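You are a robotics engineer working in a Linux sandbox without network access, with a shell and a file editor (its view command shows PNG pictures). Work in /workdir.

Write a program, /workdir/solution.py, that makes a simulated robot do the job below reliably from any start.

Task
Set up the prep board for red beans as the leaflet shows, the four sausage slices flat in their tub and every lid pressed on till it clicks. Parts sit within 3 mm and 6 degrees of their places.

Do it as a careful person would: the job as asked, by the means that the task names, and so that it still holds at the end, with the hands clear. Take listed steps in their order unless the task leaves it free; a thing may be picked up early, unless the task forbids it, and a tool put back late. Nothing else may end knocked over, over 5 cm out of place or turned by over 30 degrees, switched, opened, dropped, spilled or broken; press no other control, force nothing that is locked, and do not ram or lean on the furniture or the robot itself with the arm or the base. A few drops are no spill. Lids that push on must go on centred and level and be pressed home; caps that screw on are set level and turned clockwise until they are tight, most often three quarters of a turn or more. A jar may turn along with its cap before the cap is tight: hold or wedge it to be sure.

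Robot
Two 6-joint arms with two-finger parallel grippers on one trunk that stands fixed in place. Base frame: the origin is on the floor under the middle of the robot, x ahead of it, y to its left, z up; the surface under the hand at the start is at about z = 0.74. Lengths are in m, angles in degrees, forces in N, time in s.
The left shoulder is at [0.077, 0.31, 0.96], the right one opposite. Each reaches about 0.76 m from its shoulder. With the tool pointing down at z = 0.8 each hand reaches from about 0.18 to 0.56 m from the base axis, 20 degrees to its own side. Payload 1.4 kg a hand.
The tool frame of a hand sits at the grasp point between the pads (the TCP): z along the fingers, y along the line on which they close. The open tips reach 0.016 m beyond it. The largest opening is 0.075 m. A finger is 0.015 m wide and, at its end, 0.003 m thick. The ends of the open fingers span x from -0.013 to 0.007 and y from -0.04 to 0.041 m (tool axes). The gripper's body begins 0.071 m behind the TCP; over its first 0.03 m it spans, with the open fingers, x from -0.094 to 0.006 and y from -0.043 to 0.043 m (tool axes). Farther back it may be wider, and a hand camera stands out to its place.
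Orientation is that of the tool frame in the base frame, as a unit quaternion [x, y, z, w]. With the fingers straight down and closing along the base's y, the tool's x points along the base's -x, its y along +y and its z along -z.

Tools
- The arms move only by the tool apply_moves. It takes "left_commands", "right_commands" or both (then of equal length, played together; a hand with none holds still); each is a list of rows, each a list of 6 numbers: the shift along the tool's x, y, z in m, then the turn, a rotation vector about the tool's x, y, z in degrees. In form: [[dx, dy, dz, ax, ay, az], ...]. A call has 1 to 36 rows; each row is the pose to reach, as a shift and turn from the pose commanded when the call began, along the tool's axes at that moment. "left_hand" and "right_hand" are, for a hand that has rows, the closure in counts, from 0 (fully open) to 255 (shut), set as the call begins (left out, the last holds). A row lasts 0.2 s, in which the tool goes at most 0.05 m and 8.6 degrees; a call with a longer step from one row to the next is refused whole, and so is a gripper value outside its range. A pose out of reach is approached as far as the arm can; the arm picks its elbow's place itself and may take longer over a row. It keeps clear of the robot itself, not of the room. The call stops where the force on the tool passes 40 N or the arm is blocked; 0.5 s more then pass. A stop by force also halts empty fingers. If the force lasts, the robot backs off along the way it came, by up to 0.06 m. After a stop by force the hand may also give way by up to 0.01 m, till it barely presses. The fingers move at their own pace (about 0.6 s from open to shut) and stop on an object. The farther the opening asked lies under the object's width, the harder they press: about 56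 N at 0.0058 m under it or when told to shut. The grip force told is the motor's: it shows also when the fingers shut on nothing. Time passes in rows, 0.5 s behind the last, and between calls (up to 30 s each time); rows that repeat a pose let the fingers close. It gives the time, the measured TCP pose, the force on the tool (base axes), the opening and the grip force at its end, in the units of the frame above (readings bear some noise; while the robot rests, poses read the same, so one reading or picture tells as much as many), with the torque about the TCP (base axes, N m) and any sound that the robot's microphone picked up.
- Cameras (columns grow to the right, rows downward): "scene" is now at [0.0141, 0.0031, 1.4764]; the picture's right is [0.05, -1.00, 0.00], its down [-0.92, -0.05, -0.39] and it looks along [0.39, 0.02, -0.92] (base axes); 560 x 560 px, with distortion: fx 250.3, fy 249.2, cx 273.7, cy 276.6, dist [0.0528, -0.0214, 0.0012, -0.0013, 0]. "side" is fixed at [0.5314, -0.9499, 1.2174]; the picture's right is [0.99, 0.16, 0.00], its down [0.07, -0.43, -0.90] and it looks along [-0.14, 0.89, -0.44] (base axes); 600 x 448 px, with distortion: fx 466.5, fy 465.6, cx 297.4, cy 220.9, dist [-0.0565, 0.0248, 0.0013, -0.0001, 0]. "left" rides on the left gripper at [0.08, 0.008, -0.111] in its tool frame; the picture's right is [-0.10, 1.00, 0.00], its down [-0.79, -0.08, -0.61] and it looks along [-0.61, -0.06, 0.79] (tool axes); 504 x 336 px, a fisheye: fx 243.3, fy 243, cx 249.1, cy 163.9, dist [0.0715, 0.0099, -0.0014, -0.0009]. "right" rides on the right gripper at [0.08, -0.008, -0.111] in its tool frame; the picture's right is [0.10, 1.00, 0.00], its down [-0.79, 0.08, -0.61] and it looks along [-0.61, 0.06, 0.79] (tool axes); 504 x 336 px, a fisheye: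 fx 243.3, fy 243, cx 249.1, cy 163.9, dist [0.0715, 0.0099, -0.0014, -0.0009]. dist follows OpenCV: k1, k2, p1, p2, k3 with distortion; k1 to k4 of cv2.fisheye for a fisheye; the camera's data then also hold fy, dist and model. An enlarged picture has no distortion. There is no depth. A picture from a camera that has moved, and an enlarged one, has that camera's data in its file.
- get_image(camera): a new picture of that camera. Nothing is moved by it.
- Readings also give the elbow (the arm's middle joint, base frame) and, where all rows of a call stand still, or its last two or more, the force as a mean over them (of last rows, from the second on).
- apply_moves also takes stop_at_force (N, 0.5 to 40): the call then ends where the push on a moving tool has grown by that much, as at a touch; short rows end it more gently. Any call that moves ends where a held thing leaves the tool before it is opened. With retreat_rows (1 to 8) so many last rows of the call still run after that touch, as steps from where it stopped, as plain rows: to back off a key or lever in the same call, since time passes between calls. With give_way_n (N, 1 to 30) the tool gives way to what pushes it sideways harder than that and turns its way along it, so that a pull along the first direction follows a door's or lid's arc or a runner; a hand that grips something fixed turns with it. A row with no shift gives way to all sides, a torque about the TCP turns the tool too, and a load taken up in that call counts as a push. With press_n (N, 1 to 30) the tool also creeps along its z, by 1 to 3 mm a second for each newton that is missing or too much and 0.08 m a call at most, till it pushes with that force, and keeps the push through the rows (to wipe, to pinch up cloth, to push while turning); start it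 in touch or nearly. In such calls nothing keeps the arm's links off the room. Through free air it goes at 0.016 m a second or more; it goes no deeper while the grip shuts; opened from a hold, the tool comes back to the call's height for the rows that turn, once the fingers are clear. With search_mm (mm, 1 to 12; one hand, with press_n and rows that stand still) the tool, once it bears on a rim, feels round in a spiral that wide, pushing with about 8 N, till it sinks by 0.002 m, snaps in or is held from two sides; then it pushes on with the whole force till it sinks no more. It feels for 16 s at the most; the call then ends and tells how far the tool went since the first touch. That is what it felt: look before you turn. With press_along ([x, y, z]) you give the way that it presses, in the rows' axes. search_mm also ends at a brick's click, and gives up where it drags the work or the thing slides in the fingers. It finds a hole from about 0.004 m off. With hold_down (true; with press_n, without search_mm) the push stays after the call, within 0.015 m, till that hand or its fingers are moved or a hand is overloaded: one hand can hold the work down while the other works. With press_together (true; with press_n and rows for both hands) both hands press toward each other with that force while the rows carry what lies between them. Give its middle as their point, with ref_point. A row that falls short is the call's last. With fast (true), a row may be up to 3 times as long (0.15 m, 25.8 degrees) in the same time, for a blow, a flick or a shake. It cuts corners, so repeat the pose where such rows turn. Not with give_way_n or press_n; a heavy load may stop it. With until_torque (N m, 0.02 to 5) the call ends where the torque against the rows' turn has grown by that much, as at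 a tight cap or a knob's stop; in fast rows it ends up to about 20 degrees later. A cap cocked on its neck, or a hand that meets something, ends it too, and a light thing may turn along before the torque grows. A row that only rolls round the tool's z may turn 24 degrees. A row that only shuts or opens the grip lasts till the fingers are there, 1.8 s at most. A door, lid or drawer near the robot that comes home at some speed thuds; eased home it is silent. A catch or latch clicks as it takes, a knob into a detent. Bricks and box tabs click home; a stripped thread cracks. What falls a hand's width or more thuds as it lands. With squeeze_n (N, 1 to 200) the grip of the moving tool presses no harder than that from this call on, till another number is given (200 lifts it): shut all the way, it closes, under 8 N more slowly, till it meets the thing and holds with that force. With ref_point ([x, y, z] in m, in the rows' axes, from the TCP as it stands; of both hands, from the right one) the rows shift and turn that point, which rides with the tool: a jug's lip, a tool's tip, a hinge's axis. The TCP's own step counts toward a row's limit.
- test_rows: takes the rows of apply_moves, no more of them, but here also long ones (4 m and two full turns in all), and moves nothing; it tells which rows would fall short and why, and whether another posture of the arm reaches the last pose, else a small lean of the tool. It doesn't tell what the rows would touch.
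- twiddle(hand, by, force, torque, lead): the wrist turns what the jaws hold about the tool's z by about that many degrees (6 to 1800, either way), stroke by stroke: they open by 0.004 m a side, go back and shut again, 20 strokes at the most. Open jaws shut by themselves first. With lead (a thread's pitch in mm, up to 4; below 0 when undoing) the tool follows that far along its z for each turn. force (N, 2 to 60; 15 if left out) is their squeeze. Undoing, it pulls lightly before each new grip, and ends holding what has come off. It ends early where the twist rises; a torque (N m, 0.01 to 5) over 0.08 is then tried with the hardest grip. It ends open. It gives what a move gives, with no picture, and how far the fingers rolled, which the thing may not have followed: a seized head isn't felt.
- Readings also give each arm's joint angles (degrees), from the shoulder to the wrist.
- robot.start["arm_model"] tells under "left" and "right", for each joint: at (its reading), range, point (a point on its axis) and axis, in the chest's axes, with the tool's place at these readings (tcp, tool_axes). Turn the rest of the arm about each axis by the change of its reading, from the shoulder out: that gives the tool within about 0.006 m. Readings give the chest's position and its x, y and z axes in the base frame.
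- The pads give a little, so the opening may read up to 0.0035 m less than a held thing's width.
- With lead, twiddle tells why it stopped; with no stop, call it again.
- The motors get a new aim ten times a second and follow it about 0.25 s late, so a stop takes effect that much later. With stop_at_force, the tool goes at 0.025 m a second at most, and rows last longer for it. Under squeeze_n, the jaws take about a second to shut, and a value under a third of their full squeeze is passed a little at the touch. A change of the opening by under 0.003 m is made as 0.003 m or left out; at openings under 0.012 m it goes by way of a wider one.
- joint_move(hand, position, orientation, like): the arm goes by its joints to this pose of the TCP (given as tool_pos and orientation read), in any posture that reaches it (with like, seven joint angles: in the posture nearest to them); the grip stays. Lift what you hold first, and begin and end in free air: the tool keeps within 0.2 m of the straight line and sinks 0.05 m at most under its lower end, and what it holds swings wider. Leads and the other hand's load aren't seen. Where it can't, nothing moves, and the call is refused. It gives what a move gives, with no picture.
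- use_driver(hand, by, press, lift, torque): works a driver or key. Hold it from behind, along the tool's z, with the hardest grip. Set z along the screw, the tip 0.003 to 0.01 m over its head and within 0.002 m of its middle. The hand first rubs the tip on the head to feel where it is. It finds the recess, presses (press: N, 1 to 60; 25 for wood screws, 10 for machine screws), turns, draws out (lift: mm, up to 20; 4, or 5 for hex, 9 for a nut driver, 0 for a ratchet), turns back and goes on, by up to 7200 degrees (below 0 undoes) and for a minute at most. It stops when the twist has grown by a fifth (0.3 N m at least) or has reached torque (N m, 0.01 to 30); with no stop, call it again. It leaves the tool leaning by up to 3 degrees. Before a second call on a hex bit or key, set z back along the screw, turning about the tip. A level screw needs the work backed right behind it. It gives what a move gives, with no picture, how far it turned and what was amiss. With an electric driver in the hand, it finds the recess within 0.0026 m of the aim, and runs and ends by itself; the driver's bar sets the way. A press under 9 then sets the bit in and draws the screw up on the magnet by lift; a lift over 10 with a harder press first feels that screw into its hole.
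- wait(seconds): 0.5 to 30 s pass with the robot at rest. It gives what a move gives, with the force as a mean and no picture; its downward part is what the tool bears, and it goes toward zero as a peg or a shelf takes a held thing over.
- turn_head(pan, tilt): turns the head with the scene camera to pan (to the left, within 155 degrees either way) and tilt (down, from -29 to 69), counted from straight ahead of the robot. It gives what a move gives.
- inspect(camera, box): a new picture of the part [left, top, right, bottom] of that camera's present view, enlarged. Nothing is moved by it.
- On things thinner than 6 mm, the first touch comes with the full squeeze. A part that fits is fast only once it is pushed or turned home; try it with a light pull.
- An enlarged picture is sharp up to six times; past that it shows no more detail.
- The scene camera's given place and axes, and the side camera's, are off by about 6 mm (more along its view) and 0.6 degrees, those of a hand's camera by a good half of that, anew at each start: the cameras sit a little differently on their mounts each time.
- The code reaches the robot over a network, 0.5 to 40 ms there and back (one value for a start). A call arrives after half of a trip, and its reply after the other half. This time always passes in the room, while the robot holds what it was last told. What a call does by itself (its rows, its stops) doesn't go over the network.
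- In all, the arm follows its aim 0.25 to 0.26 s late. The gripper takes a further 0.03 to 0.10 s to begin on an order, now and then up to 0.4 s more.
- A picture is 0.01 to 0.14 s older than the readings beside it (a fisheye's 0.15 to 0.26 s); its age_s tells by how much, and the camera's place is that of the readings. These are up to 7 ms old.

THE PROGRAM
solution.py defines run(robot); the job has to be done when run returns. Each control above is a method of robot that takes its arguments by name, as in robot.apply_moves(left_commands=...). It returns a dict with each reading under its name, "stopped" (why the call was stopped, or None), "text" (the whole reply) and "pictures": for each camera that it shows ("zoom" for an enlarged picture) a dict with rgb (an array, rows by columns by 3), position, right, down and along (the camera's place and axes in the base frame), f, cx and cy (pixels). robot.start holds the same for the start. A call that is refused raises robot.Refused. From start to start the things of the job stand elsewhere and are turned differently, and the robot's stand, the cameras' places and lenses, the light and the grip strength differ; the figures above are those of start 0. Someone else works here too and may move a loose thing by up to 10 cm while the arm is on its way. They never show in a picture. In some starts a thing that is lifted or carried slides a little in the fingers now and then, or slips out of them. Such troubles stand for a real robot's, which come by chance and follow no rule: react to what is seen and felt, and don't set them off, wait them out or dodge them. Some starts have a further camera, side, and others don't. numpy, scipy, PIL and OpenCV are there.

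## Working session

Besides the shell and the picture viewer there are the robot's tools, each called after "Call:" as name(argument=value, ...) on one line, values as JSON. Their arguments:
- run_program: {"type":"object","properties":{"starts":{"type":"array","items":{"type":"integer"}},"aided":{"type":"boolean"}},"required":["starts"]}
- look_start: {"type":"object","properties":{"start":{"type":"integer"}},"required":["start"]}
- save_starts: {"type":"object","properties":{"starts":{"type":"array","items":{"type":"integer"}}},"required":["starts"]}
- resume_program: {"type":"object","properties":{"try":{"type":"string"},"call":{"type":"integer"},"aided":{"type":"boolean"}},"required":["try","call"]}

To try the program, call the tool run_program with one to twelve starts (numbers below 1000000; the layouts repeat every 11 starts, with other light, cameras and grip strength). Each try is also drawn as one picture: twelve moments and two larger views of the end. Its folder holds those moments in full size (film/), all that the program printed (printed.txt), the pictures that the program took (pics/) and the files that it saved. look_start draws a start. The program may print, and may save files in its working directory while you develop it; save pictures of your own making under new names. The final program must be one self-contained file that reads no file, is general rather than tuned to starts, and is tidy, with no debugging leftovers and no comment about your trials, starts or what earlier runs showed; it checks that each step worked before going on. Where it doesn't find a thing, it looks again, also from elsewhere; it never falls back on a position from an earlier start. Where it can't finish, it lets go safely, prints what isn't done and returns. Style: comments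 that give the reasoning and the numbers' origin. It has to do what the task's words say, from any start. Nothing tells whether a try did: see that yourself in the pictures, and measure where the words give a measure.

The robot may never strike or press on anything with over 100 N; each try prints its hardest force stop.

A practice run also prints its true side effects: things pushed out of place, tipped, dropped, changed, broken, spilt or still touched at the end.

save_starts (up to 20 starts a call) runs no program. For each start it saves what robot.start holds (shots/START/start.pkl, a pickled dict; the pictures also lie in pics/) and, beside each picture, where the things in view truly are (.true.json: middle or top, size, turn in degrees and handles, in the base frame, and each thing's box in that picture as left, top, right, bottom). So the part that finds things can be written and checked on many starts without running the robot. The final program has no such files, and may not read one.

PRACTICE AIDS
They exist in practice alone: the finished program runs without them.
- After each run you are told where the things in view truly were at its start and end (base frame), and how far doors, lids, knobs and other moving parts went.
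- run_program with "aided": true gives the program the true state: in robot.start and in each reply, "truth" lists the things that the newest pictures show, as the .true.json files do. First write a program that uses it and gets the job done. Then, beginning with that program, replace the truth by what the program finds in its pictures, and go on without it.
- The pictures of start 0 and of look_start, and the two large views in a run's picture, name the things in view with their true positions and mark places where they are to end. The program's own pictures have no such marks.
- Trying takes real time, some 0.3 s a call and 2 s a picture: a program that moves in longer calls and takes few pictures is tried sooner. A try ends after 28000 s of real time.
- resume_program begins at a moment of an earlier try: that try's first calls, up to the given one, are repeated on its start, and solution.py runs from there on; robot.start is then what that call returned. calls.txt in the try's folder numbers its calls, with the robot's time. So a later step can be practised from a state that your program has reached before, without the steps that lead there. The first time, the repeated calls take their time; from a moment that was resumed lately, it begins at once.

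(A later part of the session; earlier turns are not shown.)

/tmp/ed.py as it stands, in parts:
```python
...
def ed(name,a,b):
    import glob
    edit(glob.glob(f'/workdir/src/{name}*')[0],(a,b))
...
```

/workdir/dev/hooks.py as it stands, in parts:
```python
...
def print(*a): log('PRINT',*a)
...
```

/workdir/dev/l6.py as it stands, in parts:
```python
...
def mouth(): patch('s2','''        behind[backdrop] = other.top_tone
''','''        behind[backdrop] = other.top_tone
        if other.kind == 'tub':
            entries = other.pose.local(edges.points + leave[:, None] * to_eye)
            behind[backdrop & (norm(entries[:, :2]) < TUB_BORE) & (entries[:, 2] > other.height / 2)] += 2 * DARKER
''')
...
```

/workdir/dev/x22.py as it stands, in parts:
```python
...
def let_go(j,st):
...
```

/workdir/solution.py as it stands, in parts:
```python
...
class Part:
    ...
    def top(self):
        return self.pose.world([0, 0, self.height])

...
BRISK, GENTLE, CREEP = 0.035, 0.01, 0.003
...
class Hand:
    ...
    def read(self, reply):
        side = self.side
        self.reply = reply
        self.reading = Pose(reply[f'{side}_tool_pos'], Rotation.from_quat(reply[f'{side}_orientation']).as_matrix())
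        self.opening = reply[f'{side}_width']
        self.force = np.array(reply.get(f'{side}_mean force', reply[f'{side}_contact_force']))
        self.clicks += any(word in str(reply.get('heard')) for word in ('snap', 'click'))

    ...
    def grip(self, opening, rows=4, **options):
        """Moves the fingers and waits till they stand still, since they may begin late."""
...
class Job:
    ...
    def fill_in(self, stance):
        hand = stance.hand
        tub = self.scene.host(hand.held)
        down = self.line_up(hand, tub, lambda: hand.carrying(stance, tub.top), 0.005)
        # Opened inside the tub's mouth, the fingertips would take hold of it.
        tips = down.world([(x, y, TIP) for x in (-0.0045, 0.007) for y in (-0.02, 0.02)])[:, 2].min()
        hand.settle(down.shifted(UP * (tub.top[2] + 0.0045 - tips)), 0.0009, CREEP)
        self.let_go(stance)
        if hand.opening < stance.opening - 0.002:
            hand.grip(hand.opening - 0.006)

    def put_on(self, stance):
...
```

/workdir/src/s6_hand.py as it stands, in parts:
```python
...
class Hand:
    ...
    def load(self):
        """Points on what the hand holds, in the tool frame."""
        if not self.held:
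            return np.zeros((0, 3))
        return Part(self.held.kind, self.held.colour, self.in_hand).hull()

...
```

```bash
cd /workdir; sed -n 1,330p src/s5_plan.py
```

```text
# ---------------------------------------------------------------------------
# Planning
# ---------------------------------------------------------------------------

def bearing(side, point):
    """The direction and the distance of a point from the arm's upright axis."""
    offset = point - arm_base(side)
    return math.atan2(offset[1], offset[0]), math.hypot(offset[0], offset[1])


def sweep(side, start, end, step=0.035):
    """Poses on the way from start to end, swinging round the arm's axis. The hand
    turns about the vertical only, save for the change of its tilt, so what it holds stays upright."""
    ends = []
    for pose in (start, end):
        azimuth, distance = bearing(side, pose.p)
        heading = math.atan2(-pose.R[0, 1], pose.R[1, 1])
        ends.append((np.array([azimuth, distance, pose.p[2], wrap(heading - azimuth)]),
                     Pose(R=rot_z(-heading) @ pose.R)))
    (a, tilt_a), (b, tilt_b) = ends
    change = b - a
    length = math.hypot(change[0] * max(a[1], b[1]), norm(change[1:3]))
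    turn = math.hypot(change[0] + change[3], norm(tilt_a.step_to(tilt_b)))
    count = max(1, math.ceil(length / step), math.ceil(turn / (6.5 * DEG)))
    poses = []
    for share in np.arange(1, count + 1) / count:
        azimuth, distance, z, heading = a + share * change
        point = arm_base(side) * (1, 1, 0) + rot_z(azimuth) @ (distance, 0, z)
        poses.append(Pose(point, rot_z(azimuth + heading) @ tilt_a.toward(tilt_b, share).R))
    return poses


def joint_sweep(side, start, end):
    """Poses on the way from start to end with all joints turning evenly, which never leaves their ranges."""
    a, b = solve_arm(side, start), solve_arm(side, end)
    count = max(1, math.ceil(np.abs(b - a).max() / (4 * DEG)))
    return [arm_frames(side, a + (b - a) * (i + 1) / count)[-1] for i in range(count)]


def parked(side):
    """Hand raised to about the head's height, where it hides nothing of the table."""
    return Pose((0.42, 0.3 * SIDES[side], 1.31), tool_axes(0, 80 * DEG))


def finger_points():
    """Points on the edges of a finger whose inner face lies at y = 0."""
    front = [(0.007, z) for z in (0.016, 0.01, 0.003, -0.004, -0.011, -0.018, -0.025, -0.034, -0.045, -0.057, -0.07)]
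    back = [(0.001, 0.016), (-0.0045, 0.016), (-0.01, 0.01), (-0.015, 0.004), (-0.023, -0.003), (-0.032, -0.01),
            (-0.041, -0.017), (-0.05, -0.024), (-0.065, -0.029), (-0.08, -0.034), (-0.097, -0.04)]
    middle = [(-0.005, 0.0), (-0.01, -0.012), (-0.015, -0.028), (-0.03, -0.04), (-0.055, -0.05)]
    x, z = np.array(front + back + middle).T
    thickness = np.interp(-z, (-0.016, 0.0105, 0.024, 0.043), (0.0027, 0.0072, 0.013, 0.021))
    return np.r_[np.c_[x, 0 * x, z], np.c_[x, thickness, z]]


def body_balls(side):
    """Balls (x, y, z, radius) in the tool frame that cover the gripper's body, the
    wrist's motor, and the camera, whose housing measures 28 x 20 x 24 mm, with its stalk."""
    mount = camera_mount(side)
    balls = [(x, y, -0.086, 0.018) for x in np.linspace(-0.082, -0.008, 4) for y in np.linspace(-0.042, 0.042, 4)]
    balls += [(-0.044, 0, -0.125, 0.045), (-0.11, 0, -0.17, 0.045)]
    balls += [(*mount.world(point), 0.0)
              for point in itertools.product((-0.014, 0, 0.014), (-0.01, 0.01), (0, -0.012, -0.024))]
    balls += [(*point, 0.006) for point in line(mount.world([0, 0.003, -0.024]), (-0.02, 0, -0.17), 6, 0.1)]
    return np.array(balls)


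FINGER_POINTS = finger_points()
BODY_BALLS = {side: body_balls(side) for side in SIDES}
LINK_RADIUS = 0.045


def box_distance(points, low, high):
    beyond = np.maximum(low - points, points - high)
    return norm(np.maximum(beyond, 0)) + np.minimum(beyond.max(-1), 0)


class Room:
    """The obstacles as they stand, without some of the parts, and with others also at their goals."""

    def __init__(self, scene, without=(), coming=()):
        self.scene = scene
        self.parts = [part for part in scene.parts if part not in without and part is not scene.plate]
        self.parts += [Part(part.kind, part.colour, Pose(scene.goal(part))) for part in coming]
        self.middles = np.array([part.middle for part in self.parts]).reshape(-1, 3)
        self.axes = np.array([part.pose.R[:, 2] for part in self.parts]).reshape(-1, 3)
        self.sizes = np.array([(part.radius, part.height / 2) for part in self.parts]).reshape(-1, 2)

    def to_parts(self, points):
        offsets = points[:, None] - self.middles
        along = np.einsum('npk,pk->np', offsets, self.axes)
        out = np.sqrt(np.maximum(np.einsum('npk,npk->np', offsets, offsets) - along ** 2, 0)) - self.sizes[:, 0]
        up = np.abs(along) - self.sizes[:, 1]
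        return np.where((out > 0) & (up > 0), np.hypot(out, up), np.maximum(out, up))

    def to_things(self, points):
        """Each point's distance from the nearest obstacle, the table and the plate aside."""
        scene = self.scene
        gaps = [self.to_parts(points).min(1, initial=1.0),
                box_distance(scene.board.pose.local(points), np.r_[-Board.HALF, -0.1], np.r_[Board.HALF, 0]),
                # The wall and the leaflet are known from the head only, so they get a wider berth.
                scene.wall - 0.012 - points[:, 1],
                # The platform that the arms stand on.
                box_distance(points, np.array([-1, -0.46, 0]), np.array([0.175, 0.46, 0.895]))]
        if scene.leaflet:
            gaps.append(box_distance(scene.leaflet.sheet.local(points), np.array([0, -Leaflet.HALF_WIDTH, -0.05]),
                                     np.array([0.1, Leaflet.HALF_WIDTH, Leaflet.LENGTH])) - 0.005)
        return np.min(gaps, 0)

    def table_room(self, spots):
        """How much bare table there is round each of these spots on it."""
        gap, plate = self.to_things(spots + 0.007 * UP), self.scene.plate
        return gap if plate.pose is None else np.minimum(gap, norm(spots - plate.pose.p) - plate.radius)

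    def above_ground(self, points):
        """Each point's height over the table, or over the plate, which is a shallow dish."""
        height, plate = points[:, 2] - TABLE_Z, self.scene.plate
        if plate.pose is None:
            return height
        out = norm((points - plate.pose.p)[:, :2]) - plate.radius
        return height - np.interp(out, (-0.022, -0.002, 0.003, 0.006), (PLATE_FLOOR, plate.height, plate.height, 0))

    def clearance(self, side, tool, q, opening, load=None):
        """The least room round the arm at this pose, the fingers' over the ground aside."""
        half = FINGER_POINTS + (0, opening / 2, 0)
        fingers = tool.world(np.r_[half, half * (1, -1, 1)] if load is None else np.r_[half, half * (1, -1, 1), load])
        frames = arm_frames(side, q)
        links = np.r_[line(frames[2].p, frames[3].p, 5, 0), [frames[4].p]]
        balls = np.r_[tool.world(BODY_BALLS[side][:, :3]), links]
        radii = np.r_[BODY_BALLS[side][:, 3], [LINK_RADIUS] * len(links)]
        gaps = self.to_things(np.r_[fingers, balls])
        if self.above_ground(fingers).min() < 0:
            return -1.0
        # Only the fingers are seen beside what they might touch, so all else needs 2 mm more.
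        return min(gaps[:len(fingers)].min(), (gaps[len(fingers):] - radii).min() - 0.002,
                   (self.above_ground(balls) - radii).min() + 0.001)


# How far under a part's top the fingertips take it. A slice's lower half stays
# free to go into its tub, which is too narrow for the fingers.
GRASP_DEPTH = {'tub': 0.02, 'jar': 0.02, 'lid': 0.01, 'slice': 0.0075}
# How much wider than a part the fingers are to take it, and to let go of it in its place.
TAKING, LEAVING = 0.018, 0.009
TILTS = np.array([0, 10, -12, 18, 24, 29, 34, 38, 42, 46, 49, 52, 55, 58, 61, 64, 67]) * DEG
HEADINGS = np.arange(36) * 10 * DEG
# Which heading it comes to if the one of the row is turned by that of the column.
TURNED = np.add.outer(np.arange(36), np.arange(36)) % 36
# Whatever travels keeps over this height, which clears a lidded tub on the board by 2 cm.
CRUISE_Z = TABLE_Z + 0.092


class Hold:
    """A way to hold an upright part: the hand's tilt, and how far the tips pass the part's axis."""

    axis = UP

    def __init__(self, part, tilt, bite, depth=None):
        self.part, self.tilt, self.bite, self.width = part, tilt, bite, 2 * part.radius
        self.depth = GRASP_DEPTH[part.kind] if depth is None else depth
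        # Falling short of the axis is a last resort, for things at the very end of the reach.
        self.cost = (tilt / (45 * DEG)) ** 2 + 150 * max(0.0, 0.003 * math.sin(tilt) - bite)

    def tool(self, spot, heading):
        """The tool's pose when the part stands on a spot."""
        axes = tool_axes(heading, self.tilt)
        # The lowest point of the fingertips: their middle when upright, else a corner.
        tip = (0.0014 + 0.0056 * np.clip(self.tilt / (20 * DEG), -1, 1), 0, TIP)
        at = spot + rot_z(heading) @ (self.bite, 0, self.part.height - self.depth)
        return Pose(at - axes @ tip, axes)

    def grasp(self, heading):
        """The tool's pose for taking the part where it is."""
        return self.tool(self.part.pose.p, heading)


class Clasp:
    """A way to hold a part that has fallen: the hand's tilt, where the part's axis points
    at heading zero, and how far along that axis the fingertips pass it."""

    bite = 0.0
    PASS = 0.007

    def __init__(self, part, tilt, axis, along):
        self.part, self.tilt, self.axis, self.along = part, tilt, axis, along
        self.endwise = abs(axis[1]) > 0.7
        self.width = part.height if self.endwise else 2 * part.radius
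        self.depth = max(part.rise, part.radius) + self.PASS
        self.cost = (tilt / (60 * DEG)) ** 2

    def on(self, pose, heading):
        axes = tool_axes(heading, self.tilt)
        return Pose(pose.world(UP * self.along) - axes @ (0, 0, TIP - self.PASS), axes)

    def tool(self, spot, heading):
        return self.on(self.part.posed(spot, rot_z(heading) @ swing(UP, self.axis)), heading)

    @property
    def headings(self):
        """Unless the part stands on its head, its axis leaves no choice."""
        return HEADINGS if self.axis[2] < -0.97 else [direction(self.part.pose.R[:, 2]) - direction(self.axis)]

    def grasp(self, heading):
        return self.on(self.part.pose, min(self.headings, key=lambda other: abs(wrap(other - heading))))

    def leaning(self, lean):
        """The same hold after the hand has tipped the part to this lean."""
        now = math.atan2(self.axis[0], self.axis[2])
        then = math.copysign(lean, now)
        return Clasp(self.part, self.tilt + now - then, rot_y(then) @ UP, self.along)


def holds(part):
    found = []
    for tilt in TILTS:
        bites = [0.003 * math.sin(tilt)] + ([-0.002, -0.005] if tilt > 40 * DEG else [])
        found += [Hold(part, tilt, bite) for bite in bites]
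    return found


def stance_cost(hand, tool, foot, room, opening):
    """What speaks against working on a part at foot from this tool pose; infinite if it can't be done."""
    q = hand.calibration.reaching(tool)
    raised = None if q is None else hand.calibration.reaching(tool.shifted(UP * (CRUISE_Z + 0.004 - foot[2])))
    if raised is None:
        return math.inf
    gap = room.clearance(hand.side, tool, q, opening)
    if gap < 0.002:
        return math.inf
    # The fine corrections need some range left in each joint, above all in the elbow.
    low, high = hand.calibration.ranges()
    spare = np.minimum(q - low, high - np.maximum(q, raised)) / (np.array([8, 8, 26, 12, 10, 10]) * DEG)
    cramped = np.maximum(1 - spare, 0) ** 2 @ (0.8, 0.8, 2.0, 0.8, 0.8, 0.8)
    eye = tool.world(camera_mount(hand.side).p)
    blind = room.to_parts(line(eye, foot, 12, 0.1)).min(initial=1.0) < 0.003
    return 0.004 / gap + cramped + 0.08 * (q[4] ** 2 + q[5] ** 2) + 0.6 * blind


class Stance:
    """A hand with a hold for a part on some spot: what each heading costs, and the one to take."""

    def __init__(self, hand, hold, spot, room, play=TAKING, headings=HEADINGS):
        self.hand, self.hold, self.spot = hand, hold, spot
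        self.opening = min(FULL_OPENING, hold.width + play)
        azimuth, distance = bearing(hand.side, spot)
        self.costs = np.full(len(headings), math.inf)
        # No heading reaches farther than this.
        if distance + hold.bite < 0.56 + 0.22 * abs(math.sin(hold.tilt)):
            for i in np.flatnonzero(np.abs(wrap(np.array(headings) - azimuth)) < 125 * DEG):
                self.costs[i] = stance_cost(hand, hold.tool(spot, headings[i]), spot, room, self.opening)
        self.costs += hold.cost + hold.part.mishaps[hand.side, hold.tilt]
        self.heading = headings[self.costs.argmin()]
        self.for_good = False

    @property
    def cost(self):
        return self.costs.min()

    def blame(self):
        """It has led to trouble, so others are preferred from now on."""
        self.hold.part.mishaps[self.hand.side, self.hold.tilt] += 1

    def facing(self, heading):
        stance = copy.copy(self)
        stance.heading = heading
        return stance

    def tool(self, spot):
        return self.hold.tool(spot, self.heading)


def by_cost(options):
    return sorted((option for option in options if option.cost < math.inf), key=lambda option: option.cost)


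def stances(hands, part, spot, room, play=TAKING):
    return by_cost(Stance(hand, hold, spot, room, play) for hand in hands for hold in holds(part))


class Move:
    """Picking a part up and setting it down, with the headings that make its whole way cheapest.

    rest is what remains of that way, by how many headings this move turns the part."""

    def __init__(self, pick, put, rest):
        costs = pick.costs[:, None] + put.costs[TURNED]
        first, turn = np.unravel_index((costs + rest).argmin(), costs.shape)
        self.pick, self.put = pick.facing(HEADINGS[first]), put.facing(HEADINGS[TURNED[first, turn]])
        # The same as rest, for the move before this one.
        self.remaining = (costs.min(0) + rest[TURNED]).min(1)
        self.cost = self.remaining[0]


ANY_TURN = np.zeros(36)


def free_spots(room, part):
    """Places on the table, short of the next bench, with a finger's room all round the part."""
    spots = table_grid(0.02, TABLE_Z, (0.26, 0.62), (-0.42, 0.5)).reshape(-1, 3)
    return spots[room.table_room(spots) > part.radius + 0.022]


def spread_out(spots, gap):
    """The spots in their order, but for those within gap of an earlier one."""
    while len(spots):
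        yield spots[0]
        spots = spots[norm(spots - spots[0]) > gap]


def plan_stopover(picks, onward, room, part, rest=ANY_TURN, away_from=None):
    """The best move to a spot from which one of the onward stances can go on with the part, or None."""
    def strain(options, spots):
        # How far a hand reaches with ease grows with its tilt.
        return np.min([np.abs(norm((spots - arm_base(s.hand.side))[:, :2]) - 0.42 - 0.22 * math.sin(s.hold.tilt))
                       + 0.03 * (s.cost - options[0].cost) for s in options], 0)

    moves = []
    spots = free_spots(room, part)
    if away_from is not None:
        spots = spots[norm(spots - away_from) > 0.13]
    order = np.argsort(np.maximum(strain(picks, spots), strain(onward, spots)))
    for tried, spot in enumerate(spread_out(spots[order], 0.029)):
        if tried >= (12 if moves else 60):
            break
        then = np.min([Move(Stance(s.hand, s.hold, spot, room), s, rest).remaining for s in onward], 0)
        if then.min() < (moves[0].cost if moves else math.inf):
            moves = by_cost(moves + [Move(pick, Stance(pick.hand, pick.hold, spot, room), then) for pick in picks])
    return moves[0] if moves else None


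def shortlist(options):
```

```bash
cd /workdir/dev; cat ed.py; cat mk.sh; python - <<'E'
import pickle,glob,numpy as np,sys
sys.path.insert(0,'.')
W=[]
for d in sorted(glob.glob('/workdir/runs/059*')):
    for r in pickle.load(open(d+'/drops.pkl','rb')):
        p,R=r['tool']; tips=(p+np.array([(x,y,.016) for x in (-.0045,.007) for y in (-.02,.02)])@R.T)[:,2].min()
        W.append((r['w']*1e3,r['w2']*1e3,tips*1e3,r['est'][2]*1e3,6.3+(r['est'][2]-tips)*1e3,r['after'][2]*1e3))
W=np.array(W); np.set_printoptions(precision=1,suppress=True)
print('w w2 tips mid depth dz'); print(W.mean(0),W.std(0),W.min(0),W.max(0),sep='\n')
E
grep -n "SHAPES =" -A4 ../src/s2_vision.py; sed -n 330,400p ../src/s5_plan.py
```

```text
def edit(path,*pairs):
    s=open(path).read()
    for a,b in pairs:
        assert s.count(a)==1,(path,s.count(a),a)
        s=s.replace(a,b)
    open(path,'w').write(s)
def between(path,a,b,new):
    s=open(path).read(); assert s.count(a)==1,(a,s.count(a)); i=s.index(a); j=s.index(b,i+1) if b else len(s)
    open(path,'w').write(s[:i]+new+s[j:])
def ed(name,a,b):
    import glob
    edit(glob.glob(f'/workdir/src/{name}*')[0],(a,b))
def bt(name,a,b,new):
    import glob
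    between(glob.glob(f'/workdir/src/{name}*')[0],a,b,new)
#!/bin/bash
cd /workdir/dev && cat "$@" > ../solution.py
w w2 tips mid depth dz
[35.7 46.6  4.5  6.4  8.2 -0.2]
[0.9 0.3 0.8 1.8 1.5 0.9]
[33.4 45.9  2.7  3.1  5.  -2.1]
[37.2 47.   6.1 10.4 12.1  2.7]
137:SHAPES = {
138-    'tub': (0.0267, 0.060, 0.001), 'jar': (0.0178, 0.056, 0.001),
139-    'lid': (0.0301, 0.014, 0.0012), 'slice': (0.0188, 0.012, 0.0012),
140-    'plate': (0.075, 0.010, 0.0),
141-}
def shortlist(options):
    """For each hand its best stance and two with ever more tilt, which reach farther."""
    chosen = []
    for option in options:
        same = [other.hold.tilt for other in chosen if other.hand is option.hand]
        if len(same) < 3 and all(option.hold.tilt > tilt + 9 * DEG for tilt in same):
            chosen.append(option)
    return chosen


def shows_label_end(middle):
    """For each heading, whether the camera has an end of a label in view whose middle points this way."""
    # The camera is on the side away from the heading, and shows 35 degrees to either side well.
    return np.abs(np.abs(wrap(HEADINGS + math.pi - middle)) - LABEL_ARC / 2 * DEG) < 35 * DEG


def plan_move(hands, scene, part, turn=None):
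    """The next move of a part toward its goal, where it may have to arrive turned by some angle.

    It leads to the goal or to a stopover; if there is no way, it is None."""
    room = Room(scene, [part])
    picks = stances(hands, part, part.pose.p, room)
    puts = stances(hands, part, scene.goal(part), Room(scene, [part, scene.host(part)]), LEAVING)
    rest = ANY_TURN
    for put in puts:
        # A steep hand sees and presses better, so the last stance counts double.
        put.costs, put.for_good = 2 * put.costs, True
        if turn is not None:
            # The exact heading will lie somewhere between this one and the next.
            put.costs = ndimage.maximum_filter1d(put.costs, 3, mode='wrap')
            put.costs += 0.6 * ~shows_label_end(scene.board.front)
            rest = np.where(np.arange(36) == round(turn / HEADINGS[1]) % 36, 0, math.inf)
    puts = by_cost(puts)
    if not picks or not puts:
        return None
    moves = by_cost(Move(pick, put, rest) for pick in picks for put in puts
                    if pick.hand is put.hand and (pick.hold.tilt, pick.hold.bite) == (put.hold.tilt, put.hold.bite))
    # Every further grasp is a risk of its own.
    detour = 1.0
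    if not moves or moves[0].cost > picks[0].cost + puts[0].cost + 2 * detour:
        stopover = plan_stopover(shortlist(picks), shortlist(puts), room, part, rest)
        if stopover and (not moves or stopover.cost + detour < moves[0].cost):
            return stopover
    if moves:
        return moves[0]
    return plan_fetch(picks, room, part) if picks[0].hold.tilt > 20 * DEG else None


def plan_fetch(picks, room, part, away_from=None):
    """A move that brings the part to where a steep hand can take it, or None."""
    if not picks:
        return None
    steep = copy.copy(picks[0])
    steep.hold, steep.costs = Hold(part, 10 * DEG, 0.0), ANY_TURN
    return plan_stopover(shortlist(picks), [steep], room, part, away_from=away_from)


def plan_rescue(hands, scene, coming):
    """A move that fetches a loose part before the coming one shuts it in at its goal, or None."""
    for part in scene.loose:
        if part is coming or part.fallen or norm(part.pose.p - scene.goal(coming)) > 0.24:
            continue
        now, then = (stances(hands, part, part.pose.p, room)
                     for room in (Room(scene, [part]), Room(scene, [part, coming], [coming])))
        if now and (not then or then[0].cost > now[0].cost + 1):
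            move = plan_fetch(now, Room(scene, [part], scene.tubs + scene.lids), part)
            if move:
                return move
    return None
```

```bash
cd /workdir/dev
python - <<'E'
from ed import *
ed('s7',"""        # Opened inside the tub's mouth, the fingertips would take hold of it.
""","""        # The farther a slice falls, the farther it bounces aside. The fingers' very ends
        # just fit into the tub's mouth, with 2 mm to spare on either side for letting go.
""")
ed('s7',"""(tub.top[2] + 0.0045 - tips)), 0.0009, CREEP)
        self.let_go(stance)
        if hand.opening < stance.opening - 0.002:
            hand.grip(hand.opening - 0.006)
""","""(tub.top[2] - 0.0015 - tips)), 0.0009, CREEP)
        stance.opening = stance.hold.width + 0.004
        self.let_go(stance)
        # Left open, they might lift the tub by its mouth.
        hand.grip(stance.opening - 0.006)
""")
ed('s5',"'slice': 0.0075}","'slice': 0.0065}")
E
./mk.sh ../src/s*.py hooks.py x22.py; python -c "import ast;ast.parse(open('../solution.py').read())"
```

```text
(no output)
```

Call:
run_program(starts=[79,80,81,82,83,84,85,86,87,88,89], aided=true)

```text
start 79: the program crashed; ended at 364 s after 173 calls; force stops 0; side effects: none; picture: runs/061_start79/film.png
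truly, at the start (base frame, m): prep board middle [0.431, -0.012, 0.751], turned -176.0 degrees; celery tub middle [0.343, 0.364, 0.77], turned 56.0 degrees; pepper tub middle [0.366, 0.14, 0.77], turned -16.0 degrees; onion tub middle [0.707, 0.389, 0.77], turned -75.0 degrees; sausage tub middle [0.49, 0.407, 0.77], turned -149.0 degrees; cajun seasoning jar middle [0.476, 0.198, 0.768], turned -157.0 degrees; black pepper jar middle [0.76, 0.238, 0.768], turned -154.0 degrees; bouillon jar middle [0.668, 0.069, 0.768], turned -45.0 degrees; thyme jar middle [0.639, 0.278, 0.768], turned -116.0 degrees; thick sausage slice middle [0.516, -0.517, 0.746], turned 40.0 degrees; thick sausage slice middle [0.664, -0.119, 0.746], turned 72.0 degrees; thick sausage slice middle [0.617, -0.29, 0.746], turned 154.0 degrees; thick sausage slice middle [0.304, -0.309, 0.746], turned 83.0 degrees; tub lid middle [0.563, -0.445, 0.747], turned 89.0 degrees; tub lid middle [0.735, -0.446, 0.747], turned -49.0 degrees; tub lid middle [0.393, -0.471, 0.747], turned 68.0 degrees
truly, at the end (base frame, m): prep board middle [0.431, -0.012, 0.751], turned -176.0 degrees; celery tub middle [0.343, 0.364, 0.77], turned 56.0 degrees; pepper tub middle [0.366, 0.14, 0.77], turned -16.0 degrees; onion tub middle [0.707, 0.389, 0.77], turned -75.0 degrees; sausage tub middle [0.315, -0.062, 0.778], turned 152.0 degrees; cajun seasoning jar middle [0.476, 0.198, 0.768], turned -157.0 degrees; black pepper jar middle [0.76, 0.238, 0.768], turned -154.0 degrees; bouillon jar middle [0.668, 0.069, 0.768], turned -45.0 degrees; thyme jar middle [0.639, 0.278, 0.768], turned -116.0 degrees; thick sausage slice middle [0.317, -0.064, 0.783], turned 110.0 degrees; thick sausage slice middle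 [0.315, -0.063, 0.758], turned 111.0 degrees; thick sausage slice middle [0.317, -0.061, 0.796], turned -164.0 degrees; thick sausage slice middle [0.315, -0.063, 0.771], turned 84.0 degrees; tub lid middle [0.563, -0.445, 0.747], turned 89.0 degrees; tub lid middle [0.735, -0.446, 0.747], turned -49.0 degrees; tub lid middle [0.393, -0.471, 0.747], turned 68.0 degrees
slices over

start 80: the program crashed; ended at 357 s after 161 calls; force stops 0; side effects: none; picture: runs/061_start80/film.png
truly, at the start (base frame, m): prep board middle [0.449, -0.002, 0.751], turned 6.0 degrees; celery tub middle [0.694, 0.234, 0.77], turned 101.0 degrees; pepper tub middle [0.363, 0.323, 0.77], turned 133.0 degrees; onion tub middle [0.664, 0.383, 0.77], turned 155.0 degrees; sausage tub middle [0.462, 0.158, 0.77], turned -29.0 degrees; cajun seasoning jar middle [0.511, 0.308, 0.768], turned 41.0 degrees; black pepper jar middle [0.692, 0.145, 0.768], turned -93.0 degrees; bouillon jar middle [0.459, 0.495, 0.768], turned -171.0 degrees; thyme jar middle [0.364, 0.194, 0.768], turned 41.0 degrees; thick sausage slice middle [0.553, -0.261, 0.75], turned -85.0 degrees; thick sausage slice middle [0.585, -0.352, 0.746], turned -8.0 degrees; thick sausage slice middle [0.39, -0.283, 0.746], turned -80.0 degrees; thick sausage slice middle [0.673, -0.023, 0.746], turned -40.0 degrees; tub lid middle [0.674, -0.238, 0.747], turned 115.0 degrees; tub lid middle [0.751, -0.393, 0.747], turned 78.0 degrees; tub lid middle [0.444, -0.392, 0.747], turned 35.0 degrees
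truly, at the end (base frame, m): prep board middle [0.449, -0.002, 0.751], turned 6.0 degrees; celery tub middle [0.694, 0.234, 0.77], turned 101.0 degrees; pepper tub middle [0.363, 0.323, 0.77], turned 133.0 degrees; onion tub middle [0.664, 0.383, 0.77], turned 155.0 degrees; sausage tub middle [0.565, 0.053, 0.778], turned -39.0 degrees; cajun seasoning jar middle [0.511, 0.308, 0.768], turned 41.0 degrees; black pepper jar middle [0.692, 0.145, 0.768], turned -93.0 degrees; bouillon jar middle [0.459, 0.495, 0.768], turned -171.0 degrees; thyme jar middle [0.364, 0.194, 0.768], turned 41.0 degrees; thick sausage slice middle [0.564, 0.053, 0.796], turned -55.0 degrees; thick sausage slice middle [0.566, 0.053, 0.758], turned 40.0 degrees; thick sausage slice middle [0.568, 0.056, 0.783], turned -89.0 degrees; thick sausage slice middle [0.567, 0.055, 0.771], turned -30.0 degrees; tub lid middle [0.674, -0.238, 0.747], turned 115.0 degrees; tub lid middle [0.751, -0.393, 0.747], turned 78.0 degrees; tub lid middle [0.444, -0.392, 0.747], turned 35.0 degrees
slices over

start 81: the program crashed; ended at 315 s after 158 calls; force stops 0; side effects: none; picture: runs/061_start81/film.png
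truly, at the start (base frame, m): prep board middle [0.457, -0.002, 0.751], turned -6.0 degrees; celery tub middle [0.506, 0.371, 0.77], turned -66.0 degrees; pepper tub middle [0.375, 0.213, 0.77], turned 59.0 degrees; onion tub middle [0.615, 0.158, 0.77], turned -8.0 degrees; sausage tub middle [0.724, 0.371, 0.77], turned -94.0 degrees; cajun seasoning jar middle [0.527, 0.173, 0.768], turned -42.0 degrees; black pepper jar middle [0.512, 0.477, 0.768], turned 97.0 degrees; bouillon jar middle [0.292, 0.267, 0.768], turned -121.0 degrees; thyme jar middle [0.642, 0.364, 0.768], turned -57.0 degrees; thick sausage slice middle [0.464, -0.4, 0.746], turned 6.0 degrees; thick sausage slice middle [0.647, -0.153, 0.746], turned -140.0 degrees; thick sausage slice middle [0.384, -0.144, 0.746], turned 126.0 degrees; thick sausage slice middle [0.536, -0.244, 0.75], turned 87.0 degrees; tub lid middle [0.282, -0.265, 0.747], turned -134.0 degrees; tub lid middle [0.676, -0.396, 0.747], turned -102.0 degrees; tub lid middle [0.734, -0.506, 0.747], turned 86.0 degrees
truly, at the end (base frame, m): prep board middle [0.457, -0.002, 0.751], turned -6.0 degrees; celery tub middle [0.506, 0.371, 0.77], turned -66.0 degrees; pepper tub middle [0.375, 0.213, 0.77], turned 59.0 degrees; onion tub middle [0.615, 0.158, 0.77], turned -8.0 degrees; sausage tub middle [0.581, 0.028, 0.778], turned -99.0 degrees; cajun seasoning jar middle [0.527, 0.173, 0.768], turned -42.0 degrees; black pepper jar middle [0.512, 0.477, 0.768], turned 97.0 degrees; bouillon jar middle [0.292, 0.267, 0.768], turned -121.0 degrees; thyme jar middle [0.642, 0.364, 0.768], turned -57.0 degrees; thick sausage slice middle [0.581, 0.029, 0.758], turned 58.0 degrees; thick sausage slice middle [0.581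, 0.029, 0.771], turned -139.0 degrees; thick sausage slice middle [0.581, 0.028, 0.796], turned 176.0 degrees; thick sausage slice middle [0.582, 0.029, 0.783], turned 117.0 degrees; tub lid middle [0.282, -0.265, 0.747], turned -134.0 degrees; tub lid middle [0.676, -0.396, 0.747], turned -102.0 degrees; tub lid middle [0.734, -0.506, 0.747], turned 86.0 degrees
slices over

start 82: the program crashed; ended at 565 s after 259 calls; force stops 0; side effects: none; picture: runs/061_start82/film.png
truly, at the start (base frame, m): prep board middle [0.453, 0.022, 0.751], turned 37.0 degrees; celery tub middle [0.663, 0.318, 0.77], turned 38.0 degrees; pepper tub middle [0.561, 0.249, 0.77], turned -141.0 degrees; onion tub middle [0.538, 0.357, 0.77], turned -160.0 degrees; sausage tub middle [0.472, 0.272, 0.77], turned -167.0 degrees; cajun seasoning jar middle [0.398, 0.339, 0.768], turned 22.0 degrees; black pepper jar middle [0.446, 0.475, 0.768], turned 69.0 degrees; bouillon jar middle [0.742, 0.253, 0.768], turned 134.0 degrees; thyme jar middle [0.368, 0.256, 0.768], turned -134.0 degrees; thick sausage slice middle [0.612, -0.199, 0.746], turned 172.0 degrees; thick sausage slice middle [0.518, -0.42, 0.746], turned -110.0 degrees; thick sausage slice middle [0.51, -0.263, 0.751], turned 134.0 degrees; thick sausage slice middle [0.298, -0.292, 0.746], turned 102.0 degrees; tub lid middle [0.692, -0.366, 0.747], turned -21.0 degrees; tub lid middle [0.527, -0.546, 0.747], turned 9.0 degrees; tub lid middle [0.419, -0.481, 0.747], turned 50.0 degrees
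truly, at the end (base frame, m): prep board middle [0.453, 0.022, 0.751], turned 37.0 degrees; celery tub middle [0.663, 0.318, 0.77], turned 38.0 degrees; pepper tub middle [0.561, 0.249, 0.77], turned -141.0 degrees; onion tub middle [0.538, 0.357, 0.77], turned -160.0 degrees; sausage tub middle [0.525, 0.128, 0.778], turned -164.0 degrees; cajun seasoning jar middle [0.398, 0.339, 0.768], turned 22.0 degrees; black pepper jar middle [0.446, 0.475, 0.768], turned 69.0 degrees; bouillon jar middle [0.742, 0.253, 0.768], turned 134.0 degrees; thyme jar middle [0.368, 0.256, 0.768], turned -134.0 degrees; thick sausage slice middle [0.523, 0.13, 0.796], turned -64.0 degrees; thick sausage slice middle [0.526, 0.13, 0.758], turned 28.0 degrees; thick sausage slice middle [0.527, 0.129, 0.771], turned -129.0 degrees; thick sausage slice middle [0.529, 0.13, 0.783], turned -132.0 degrees; tub lid middle [0.692, -0.366, 0.747], turned -21.0 degrees; tub lid middle [0.527, -0.546, 0.747], turned 9.0 degrees; tub lid middle [0.419, -0.481, 0.747], turned 50.0 degrees
slices over

start 83: the program crashed; ended at 321 s after 150 calls; force stops 0; side effects: none; picture: runs/061_start83/film.png
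truly, at the start (base frame, m): prep board middle [0.516, -0.118, 0.751], turned -89.0 degrees; celery tub middle [0.595, 0.295, 0.77], turned -165.0 degrees; pepper tub middle [0.412, 0.343, 0.77], turned -20.0 degrees; onion tub middle [0.505, 0.123, 0.77], turned -128.0 degrees; sausage tub middle [0.367, 0.144, 0.77], turned 83.0 degrees; cajun seasoning jar middle [0.682, 0.12, 0.768], turned 19.0 degrees; black pepper jar middle [0.727, 0.255, 0.768], turned 12.0 degrees; bouillon jar middle [0.64, -0.052, 0.768], turned 109.0 degrees; thyme jar middle [0.356, 0.034, 0.768], turned -19.0 degrees; thick sausage slice middle [0.364, -0.515, 0.746], turned 147.0 degrees; thick sausage slice middle [0.314, -0.176, 0.746], turned -150.0 degrees; thick sausage slice middle [0.601, -0.327, 0.746], turned -169.0 degrees; thick sausage slice middle [0.255, -0.303, 0.746], turned -113.0 degrees; tub lid middle [0.332, -0.254, 0.747], turned 10.0 degrees; tub lid middle [0.613, -0.468, 0.747], turned 44.0 degrees; tub lid middle [0.482, -0.523, 0.747], turned 89.0 degrees
truly, at the end (base frame, m): prep board middle [0.516, -0.118, 0.751], turned -89.0 degrees; celery tub middle [0.595, 0.295, 0.77], turned -165.0 degrees; pepper tub middle [0.412, 0.343, 0.77], turned -20.0 degrees; onion tub middle [0.505, 0.123, 0.77], turned -128.0 degrees; sausage tub middle [0.561, -0.238, 0.778], turned 44.0 degrees; cajun seasoning jar middle [0.682, 0.12, 0.768], turned 19.0 degrees; black pepper jar middle [0.727, 0.255, 0.768], turned 12.0 degrees; bouillon jar middle [0.64, -0.052, 0.768], turned 109.0 degrees; thyme jar middle [0.356, 0.034, 0.768], turned -19.0 degrees; thick sausage slice middle [0.56, -0.238, 0.758], turned -171.0 degrees; thick sausage slice middle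 [0.561, -0.237, 0.783], turned 150.0 degrees; thick sausage slice middle [0.56, -0.238, 0.771], turned -119.0 degrees; thick sausage slice middle [0.56, -0.237, 0.796], turned 68.0 degrees; tub lid middle [0.332, -0.254, 0.747], turned 10.0 degrees; tub lid middle [0.613, -0.468, 0.747], turned 44.0 degrees; tub lid middle [0.482, -0.523, 0.747], turned 89.0 degrees
slices over

start 84: the program crashed; ended at 291 s after 151 calls; force stops 0; side effects: none; picture: runs/061_start84/film.png
truly, at the start (base frame, m): prep board middle [0.438, 0.044, 0.751], turned -172.0 degrees; celery tub middle [0.696, 0.233, 0.77], turned -139.0 degrees; pepper tub middle [0.4, 0.33, 0.77], turned 59.0 degrees; onion tub middle [0.563, -0.146, 0.77], turned 4.0 degrees; sausage tub middle [0.634, 0.423, 0.77], turned -8.0 degrees; cajun seasoning jar middle [0.382, 0.194, 0.768], turned 164.0 degrees; black pepper jar middle [0.615, 0.208, 0.768], turned 22.0 degrees; bouillon jar middle [0.565, 0.351, 0.768], turned 18.0 degrees; thyme jar middle [0.531, 0.21, 0.768], turned -24.0 degrees; thick sausage slice middle [0.523, -0.488, 0.746], turned 78.0 degrees; thick sausage slice middle [0.29, -0.276, 0.746], turned -121.0 degrees; thick sausage slice middle [0.442, -0.305, 0.75], turned -135.0 degrees; thick sausage slice middle [0.431, -0.125, 0.746], turned 170.0 degrees; tub lid middle [0.644, -0.267, 0.747], turned -14.0 degrees; tub lid middle [0.751, -0.373, 0.747], turned -35.0 degrees; tub lid middle [0.387, -0.481, 0.747], turned 43.0 degrees
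truly, at the end (base frame, m): prep board middle [0.438, 0.044, 0.751], turned -172.0 degrees; celery tub middle [0.696, 0.233, 0.77], turned -139.0 degrees; pepper tub middle [0.4, 0.33, 0.77], turned 59.0 degrees; onion tub middle [0.563, -0.146, 0.77], turned 4.0 degrees; sausage tub middle [0.326, -0.013, 0.778], turned -60.0 degrees; cajun seasoning jar middle [0.382, 0.194, 0.768], turned 164.0 degrees; black pepper jar middle [0.615, 0.208, 0.768], turned 22.0 degrees; bouillon jar middle [0.565, 0.351, 0.768], turned 18.0 degrees; thyme jar middle [0.531, 0.21, 0.768], turned -24.0 degrees; thick sausage slice middle [0.327, -0.012, 0.758], turned 149.0 degrees; thick sausage slice middle [0.329, -0.01, 0.771], turned -131.0 degrees; thick sausage slice middle [0.326, -0.013, 0.796], turned -84.0 degrees; thick sausage slice middle [0.328, -0.01, 0.783], turned 176.0 degrees; tub lid middle [0.644, -0.267, 0.747], turned -14.0 degrees; tub lid middle [0.751, -0.373, 0.747], turned -35.0 degrees; tub lid middle [0.387, -0.481, 0.747], turned 43.0 degrees
slices over

start 85: the program crashed; ended at 322 s after 165 calls; force stops 0; side effects: none; picture: runs/061_start85/film.png
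truly, at the start (base frame, m): prep board middle [0.448, 0.091, 0.751], turned 175.0 degrees; celery tub middle [0.784, 0.445, 0.77], turned -166.0 degrees; pepper tub middle [0.677, 0.241, 0.77], turned 61.0 degrees; onion tub middle [0.392, 0.373, 0.77], turned 46.0 degrees; sausage tub middle [0.458, 0.511, 0.77], turned -140.0 degrees; cajun seasoning jar middle [0.642, 0.602, 0.768], turned 180.0 degrees; black pepper jar middle [0.468, 0.242, 0.768], turned 80.0 degrees; bouillon jar middle [0.396, 0.593, 0.768], turned -67.0 degrees; thyme jar middle [0.667, 0.096, 0.768], turned -63.0 degrees; thick sausage slice middle [0.562, -0.411, 0.746], turned 173.0 degrees; thick sausage slice middle [0.536, -0.166, 0.75], turned 131.0 degrees; thick sausage slice middle [0.667, 0.026, 0.746], turned 44.0 degrees; thick sausage slice middle [0.417, -0.253, 0.746], turned 114.0 degrees; tub lid middle [0.707, -0.073, 0.747], turned 36.0 degrees; tub lid middle [0.687, -0.379, 0.747], turned -133.0 degrees; tub lid middle [0.531, -0.307, 0.747], turned 60.0 degrees
truly, at the end (base frame, m): prep board middle [0.448, 0.091, 0.751], turned 175.0 degrees; celery tub middle [0.784, 0.445, 0.77], turned -166.0 degrees; pepper tub middle [0.677, 0.241, 0.77], turned 61.0 degrees; onion tub middle [0.392, 0.373, 0.77], turned 46.0 degrees; sausage tub middle [0.326, 0.06, 0.778], turned -141.0 degrees; cajun seasoning jar middle [0.642, 0.602, 0.768], turned 180.0 degrees; black pepper jar middle [0.468, 0.242, 0.768], turned 80.0 degrees; bouillon jar middle [0.396, 0.593, 0.768], turned -67.0 degrees; thyme jar middle [0.667, 0.096, 0.768], turned -63.0 degrees; thick sausage slice middle [0.33, 0.057, 0.758], turned -121.0 degrees; thick sausage slice middle [0.325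, 0.059, 0.796], turned 161.0 degrees; thick sausage slice middle [0.327, 0.06, 0.771], turned -9.0 degrees; thick sausage slice middle [0.329, 0.06, 0.783], turned 163.0 degrees; tub lid middle [0.707, -0.073, 0.747], turned 36.0 degrees; tub lid middle [0.687, -0.379, 0.747], turned -133.0 degrees; tub lid middle [0.531, -0.307, 0.747], turned 60.0 degrees
slices over

start 86: the program crashed; ended at 353 s after 170 calls; force stops 0; side effects: none; picture: runs/061_start86/film.png
truly, at the start (base frame, m): prep board middle [0.514, -0.135, 0.751], turned -94.0 degrees; celery tub middle [0.582, 0.08, 0.77], turned 179.0 degrees; pepper tub middle [0.521, 0.341, 0.77], turned -35.0 degrees; onion tub middle [0.353, 0.129, 0.77], turned -142.0 degrees; sausage tub middle [0.469, 0.117, 0.77], turned 102.0 degrees; cajun seasoning jar middle [0.32, 0.236, 0.768], turned 97.0 degrees; black pepper jar middle [0.558, 0.16, 0.768], turned -146.0 degrees; bouillon jar middle [0.667, 0.222, 0.768], turned -5.0 degrees; thyme jar middle [0.508, 0.254, 0.768], turned -37.0 degrees; thick sausage slice middle [0.747, -0.425, 0.746], turned -60.0 degrees; thick sausage slice middle [0.332, -0.344, 0.746], turned 25.0 degrees; thick sausage slice middle [0.435, -0.531, 0.746], turned 90.0 degrees; thick sausage slice middle [0.358, -0.003, 0.746], turned -89.0 degrees; tub lid middle [0.611, -0.369, 0.747], turned -88.0 degrees; tub lid middle [0.497, -0.652, 0.747], turned 45.0 degrees; tub lid middle [0.608, -0.65, 0.747], turned 83.0 degrees
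truly, at the end (base frame, m): prep board middle [0.514, -0.135, 0.751], turned -94.0 degrees; celery tub middle [0.582, 0.08, 0.77], turned 179.0 degrees; pepper tub middle [0.521, 0.341, 0.77], turned -35.0 degrees; onion tub middle [0.353, 0.129, 0.77], turned -142.0 degrees; sausage tub middle [0.548, -0.257, 0.778], turned 88.0 degrees; cajun seasoning jar middle [0.32, 0.236, 0.768], turned 97.0 degrees; black pepper jar middle [0.558, 0.16, 0.768], turned -146.0 degrees; bouillon jar middle [0.667, 0.222, 0.768], turned -5.0 degrees; thyme jar middle [0.508, 0.254, 0.768], turned -37.0 degrees; thick sausage slice middle [0.547, -0.256, 0.783], turned -41.0 degrees; thick sausage slice middle [0.55, -0.256, 0.796], turned 5.0 degrees; thick sausage slice middle [0.548, -0.254, 0.771], turned 132.0 degrees; thick sausage slice middle [0.548, -0.255, 0.758], turned -123.0 degrees; tub lid middle [0.611, -0.369, 0.747], turned -88.0 degrees; tub lid middle [0.497, -0.652, 0.747], turned 45.0 degrees; tub lid middle [0.608, -0.65, 0.747], turned 83.0 degrees
slices over

start 87: the program crashed; ended at 353 s after 168 calls; force stops 0; side effects: none; picture: runs/061_start87/film.png
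truly, at the start (base frame, m): prep board middle [0.509, 0.085, 0.751], turned -88.0 degrees; celery tub middle [0.7, 0.425, 0.77], turned 104.0 degrees; pepper tub middle [0.361, 0.31, 0.77], turned -113.0 degrees; onion tub middle [0.65, 0.196, 0.77], turned -100.0 degrees; sausage tub middle [0.593, 0.528, 0.77], turned -93.0 degrees; cajun seasoning jar middle [0.726, 0.52, 0.768], turned -44.0 degrees; black pepper jar middle [0.499, 0.332, 0.768], turned 87.0 degrees; bouillon jar middle [0.606, 0.375, 0.768], turned -6.0 degrees; thyme jar middle [0.494, 0.497, 0.768], turned 91.0 degrees; thick sausage slice middle [0.496, -0.301, 0.746], turned 7.0 degrees; thick sausage slice middle [0.366, 0.076, 0.746], turned -150.0 degrees; thick sausage slice middle [0.419, -0.144, 0.746], turned -47.0 degrees; thick sausage slice middle [0.294, 0.109, 0.746], turned -83.0 degrees; tub lid middle [0.657, -0.123, 0.747], turned 29.0 degrees; tub lid middle [0.641, -0.389, 0.747], turned -145.0 degrees; tub lid middle [0.38, -0.379, 0.747], turned -17.0 degrees
truly, at the end (base frame, m): prep board middle [0.509, 0.085, 0.751], turned -88.0 degrees; celery tub middle [0.7, 0.425, 0.77], turned 104.0 degrees; pepper tub middle [0.361, 0.31, 0.77], turned -113.0 degrees; onion tub middle [0.65, 0.196, 0.77], turned -100.0 degrees; sausage tub middle [0.556, -0.034, 0.778], turned -166.0 degrees; cajun seasoning jar middle [0.726, 0.52, 0.768], turned -44.0 degrees; black pepper jar middle [0.499, 0.332, 0.768], turned 87.0 degrees; bouillon jar middle [0.606, 0.375, 0.768], turned -6.0 degrees; thyme jar middle [0.494, 0.497, 0.768], turned 91.0 degrees; thick sausage slice middle [0.557, -0.037, 0.783], turned 88.0 degrees; thick sausage slice middle [0.557, -0.036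, 0.771], turned -151.0 degrees; thick sausage slice middle [0.555, -0.035, 0.796], turned -8.0 degrees; thick sausage slice middle [0.557, -0.037, 0.758], turned -137.0 degrees; tub lid middle [0.657, -0.123, 0.747], turned 29.0 degrees; tub lid middle [0.641, -0.389, 0.747], turned -145.0 degrees; tub lid middle [0.38, -0.379, 0.747], turned -17.0 degrees
slices over

start 88: the program crashed; ended at 352 s after 168 calls; force stops 0; side effects: none; picture: runs/061_start88/film.png
truly, at the start (base frame, m): prep board middle [0.515, 0.129, 0.751], turned -91.0 degrees; celery tub middle [0.547, 0.467, 0.77], turned -88.0 degrees; pepper tub middle [0.704, 0.358, 0.77], turned -99.0 degrees; onion tub middle [0.661, 0.087, 0.77], turned 171.0 degrees; sausage tub middle [0.665, 0.484, 0.77], turned 124.0 degrees; cajun seasoning jar middle [0.539, 0.341, 0.768], turned 148.0 degrees; black pepper jar middle [0.362, 0.289, 0.768], turned -154.0 degrees; bouillon jar middle [0.407, 0.439, 0.768], turned 152.0 degrees; thyme jar middle [0.666, 0.206, 0.768], turned 4.0 degrees; thick sausage slice middle [0.356, -0.288, 0.746], turned 159.0 degrees; thick sausage slice middle [0.357, 0.043, 0.746], turned 145.0 degrees; thick sausage slice middle [0.657, -0.032, 0.746], turned -80.0 degrees; thick sausage slice middle [0.357, -0.212, 0.746], turned -132.0 degrees; tub lid middle [0.604, -0.127, 0.747], turned -92.0 degrees; tub lid middle [0.632, -0.434, 0.747], turned 105.0 degrees; tub lid middle [0.452, -0.359, 0.747], turned -108.0 degrees
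truly, at the end (base frame, m): prep board middle [0.515, 0.129, 0.751], turned -91.0 degrees; celery tub middle [0.547, 0.467, 0.77], turned -88.0 degrees; pepper tub middle [0.704, 0.358, 0.77], turned -99.0 degrees; onion tub middle [0.661, 0.087, 0.77], turned 171.0 degrees; sausage tub middle [0.555, 0.009, 0.778], turned 66.0 degrees; cajun seasoning jar middle [0.539, 0.341, 0.768], turned 148.0 degrees; black pepper jar middle [0.362, 0.289, 0.768], turned -154.0 degrees; bouillon jar middle [0.407, 0.439, 0.768], turned 152.0 degrees; thyme jar middle [0.666, 0.206, 0.768], turned 4.0 degrees; thick sausage slice middle [0.556, 0.009, 0.796], turned -121.0 degrees; thick sausage slice middle [0.554, 0.01, 0.771], turned 145.0 degrees; thick sausage slice middle [0.554, 0.009, 0.783], turned -81.0 degrees; thick sausage slice middle [0.554, 0.01, 0.758], turned -118.0 degrees; tub lid middle [0.604, -0.127, 0.747], turned -92.0 degrees; tub lid middle [0.632, -0.434, 0.747], turned 105.0 degrees; tub lid middle [0.452, -0.359, 0.747], turned -108.0 degrees
slices over

start 89: the program crashed; ended at 331 s after 157 calls; force stops 0; side effects: none; picture: runs/061_start89/film.png
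truly, at the start (base frame, m): prep board middle [0.567, 0.129, 0.751], turned -90.0 degrees; celery tub middle [0.424, 0.383, 0.77], turned 139.0 degrees; pepper tub middle [0.387, 0.503, 0.77], turned 14.0 degrees; onion tub middle [0.686, 0.367, 0.77], turned -16.0 degrees; sausage tub middle [0.373, 0.243, 0.77], turned 48.0 degrees; cajun seasoning jar middle [0.47, 0.537, 0.768], turned 66.0 degrees; black pepper jar middle [0.503, 0.392, 0.768], turned 152.0 degrees; bouillon jar middle [0.5, 0.46, 0.768], turned -15.0 degrees; thyme jar middle [0.688, 0.041, 0.768], turned -123.0 degrees; thick sausage slice middle [0.337, 0.139, 0.746], turned 9.0 degrees; thick sausage slice middle [0.694, 0.161, 0.746], turned 26.0 degrees; thick sausage slice middle [0.356, -0.111, 0.746], turned 59.0 degrees; thick sausage slice middle [0.429, -0.405, 0.746], turned 142.0 degrees; tub lid middle [0.675, -0.1, 0.747], turned 106.0 degrees; tub lid middle [0.684, -0.248, 0.747], turned -145.0 degrees; tub lid middle [0.791, -0.363, 0.747], turned 68.0 degrees
truly, at the end (base frame, m): prep board middle [0.567, 0.129, 0.751], turned -90.0 degrees; celery tub middle [0.424, 0.383, 0.77], turned 139.0 degrees; pepper tub middle [0.387, 0.503, 0.77], turned 14.0 degrees; onion tub middle [0.686, 0.367, 0.77], turned -16.0 degrees; sausage tub middle [0.61, 0.009, 0.778], turned 61.0 degrees; cajun seasoning jar middle [0.47, 0.537, 0.768], turned 66.0 degrees; black pepper jar middle [0.503, 0.392, 0.768], turned 152.0 degrees; bouillon jar middle [0.5, 0.46, 0.768], turned -15.0 degrees; thyme jar middle [0.688, 0.041, 0.768], turned -123.0 degrees; thick sausage slice middle [0.611, 0.007, 0.758], turned 48.0 degrees; thick sausage slice middle [0.609, 0.009, 0.783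], turned 6.0 degrees; thick sausage slice middle [0.61, 0.009, 0.796], turned 80.0 degrees; thick sausage slice middle [0.611, 0.007, 0.771], turned -167.0 degrees; tub lid middle [0.675, -0.1, 0.747], turned 106.0 degrees; tub lid middle [0.684, -0.248, 0.747], turned -145.0 degrees; tub lid middle [0.791, -0.363, 0.747], turned 68.0 degrees
slices over
```

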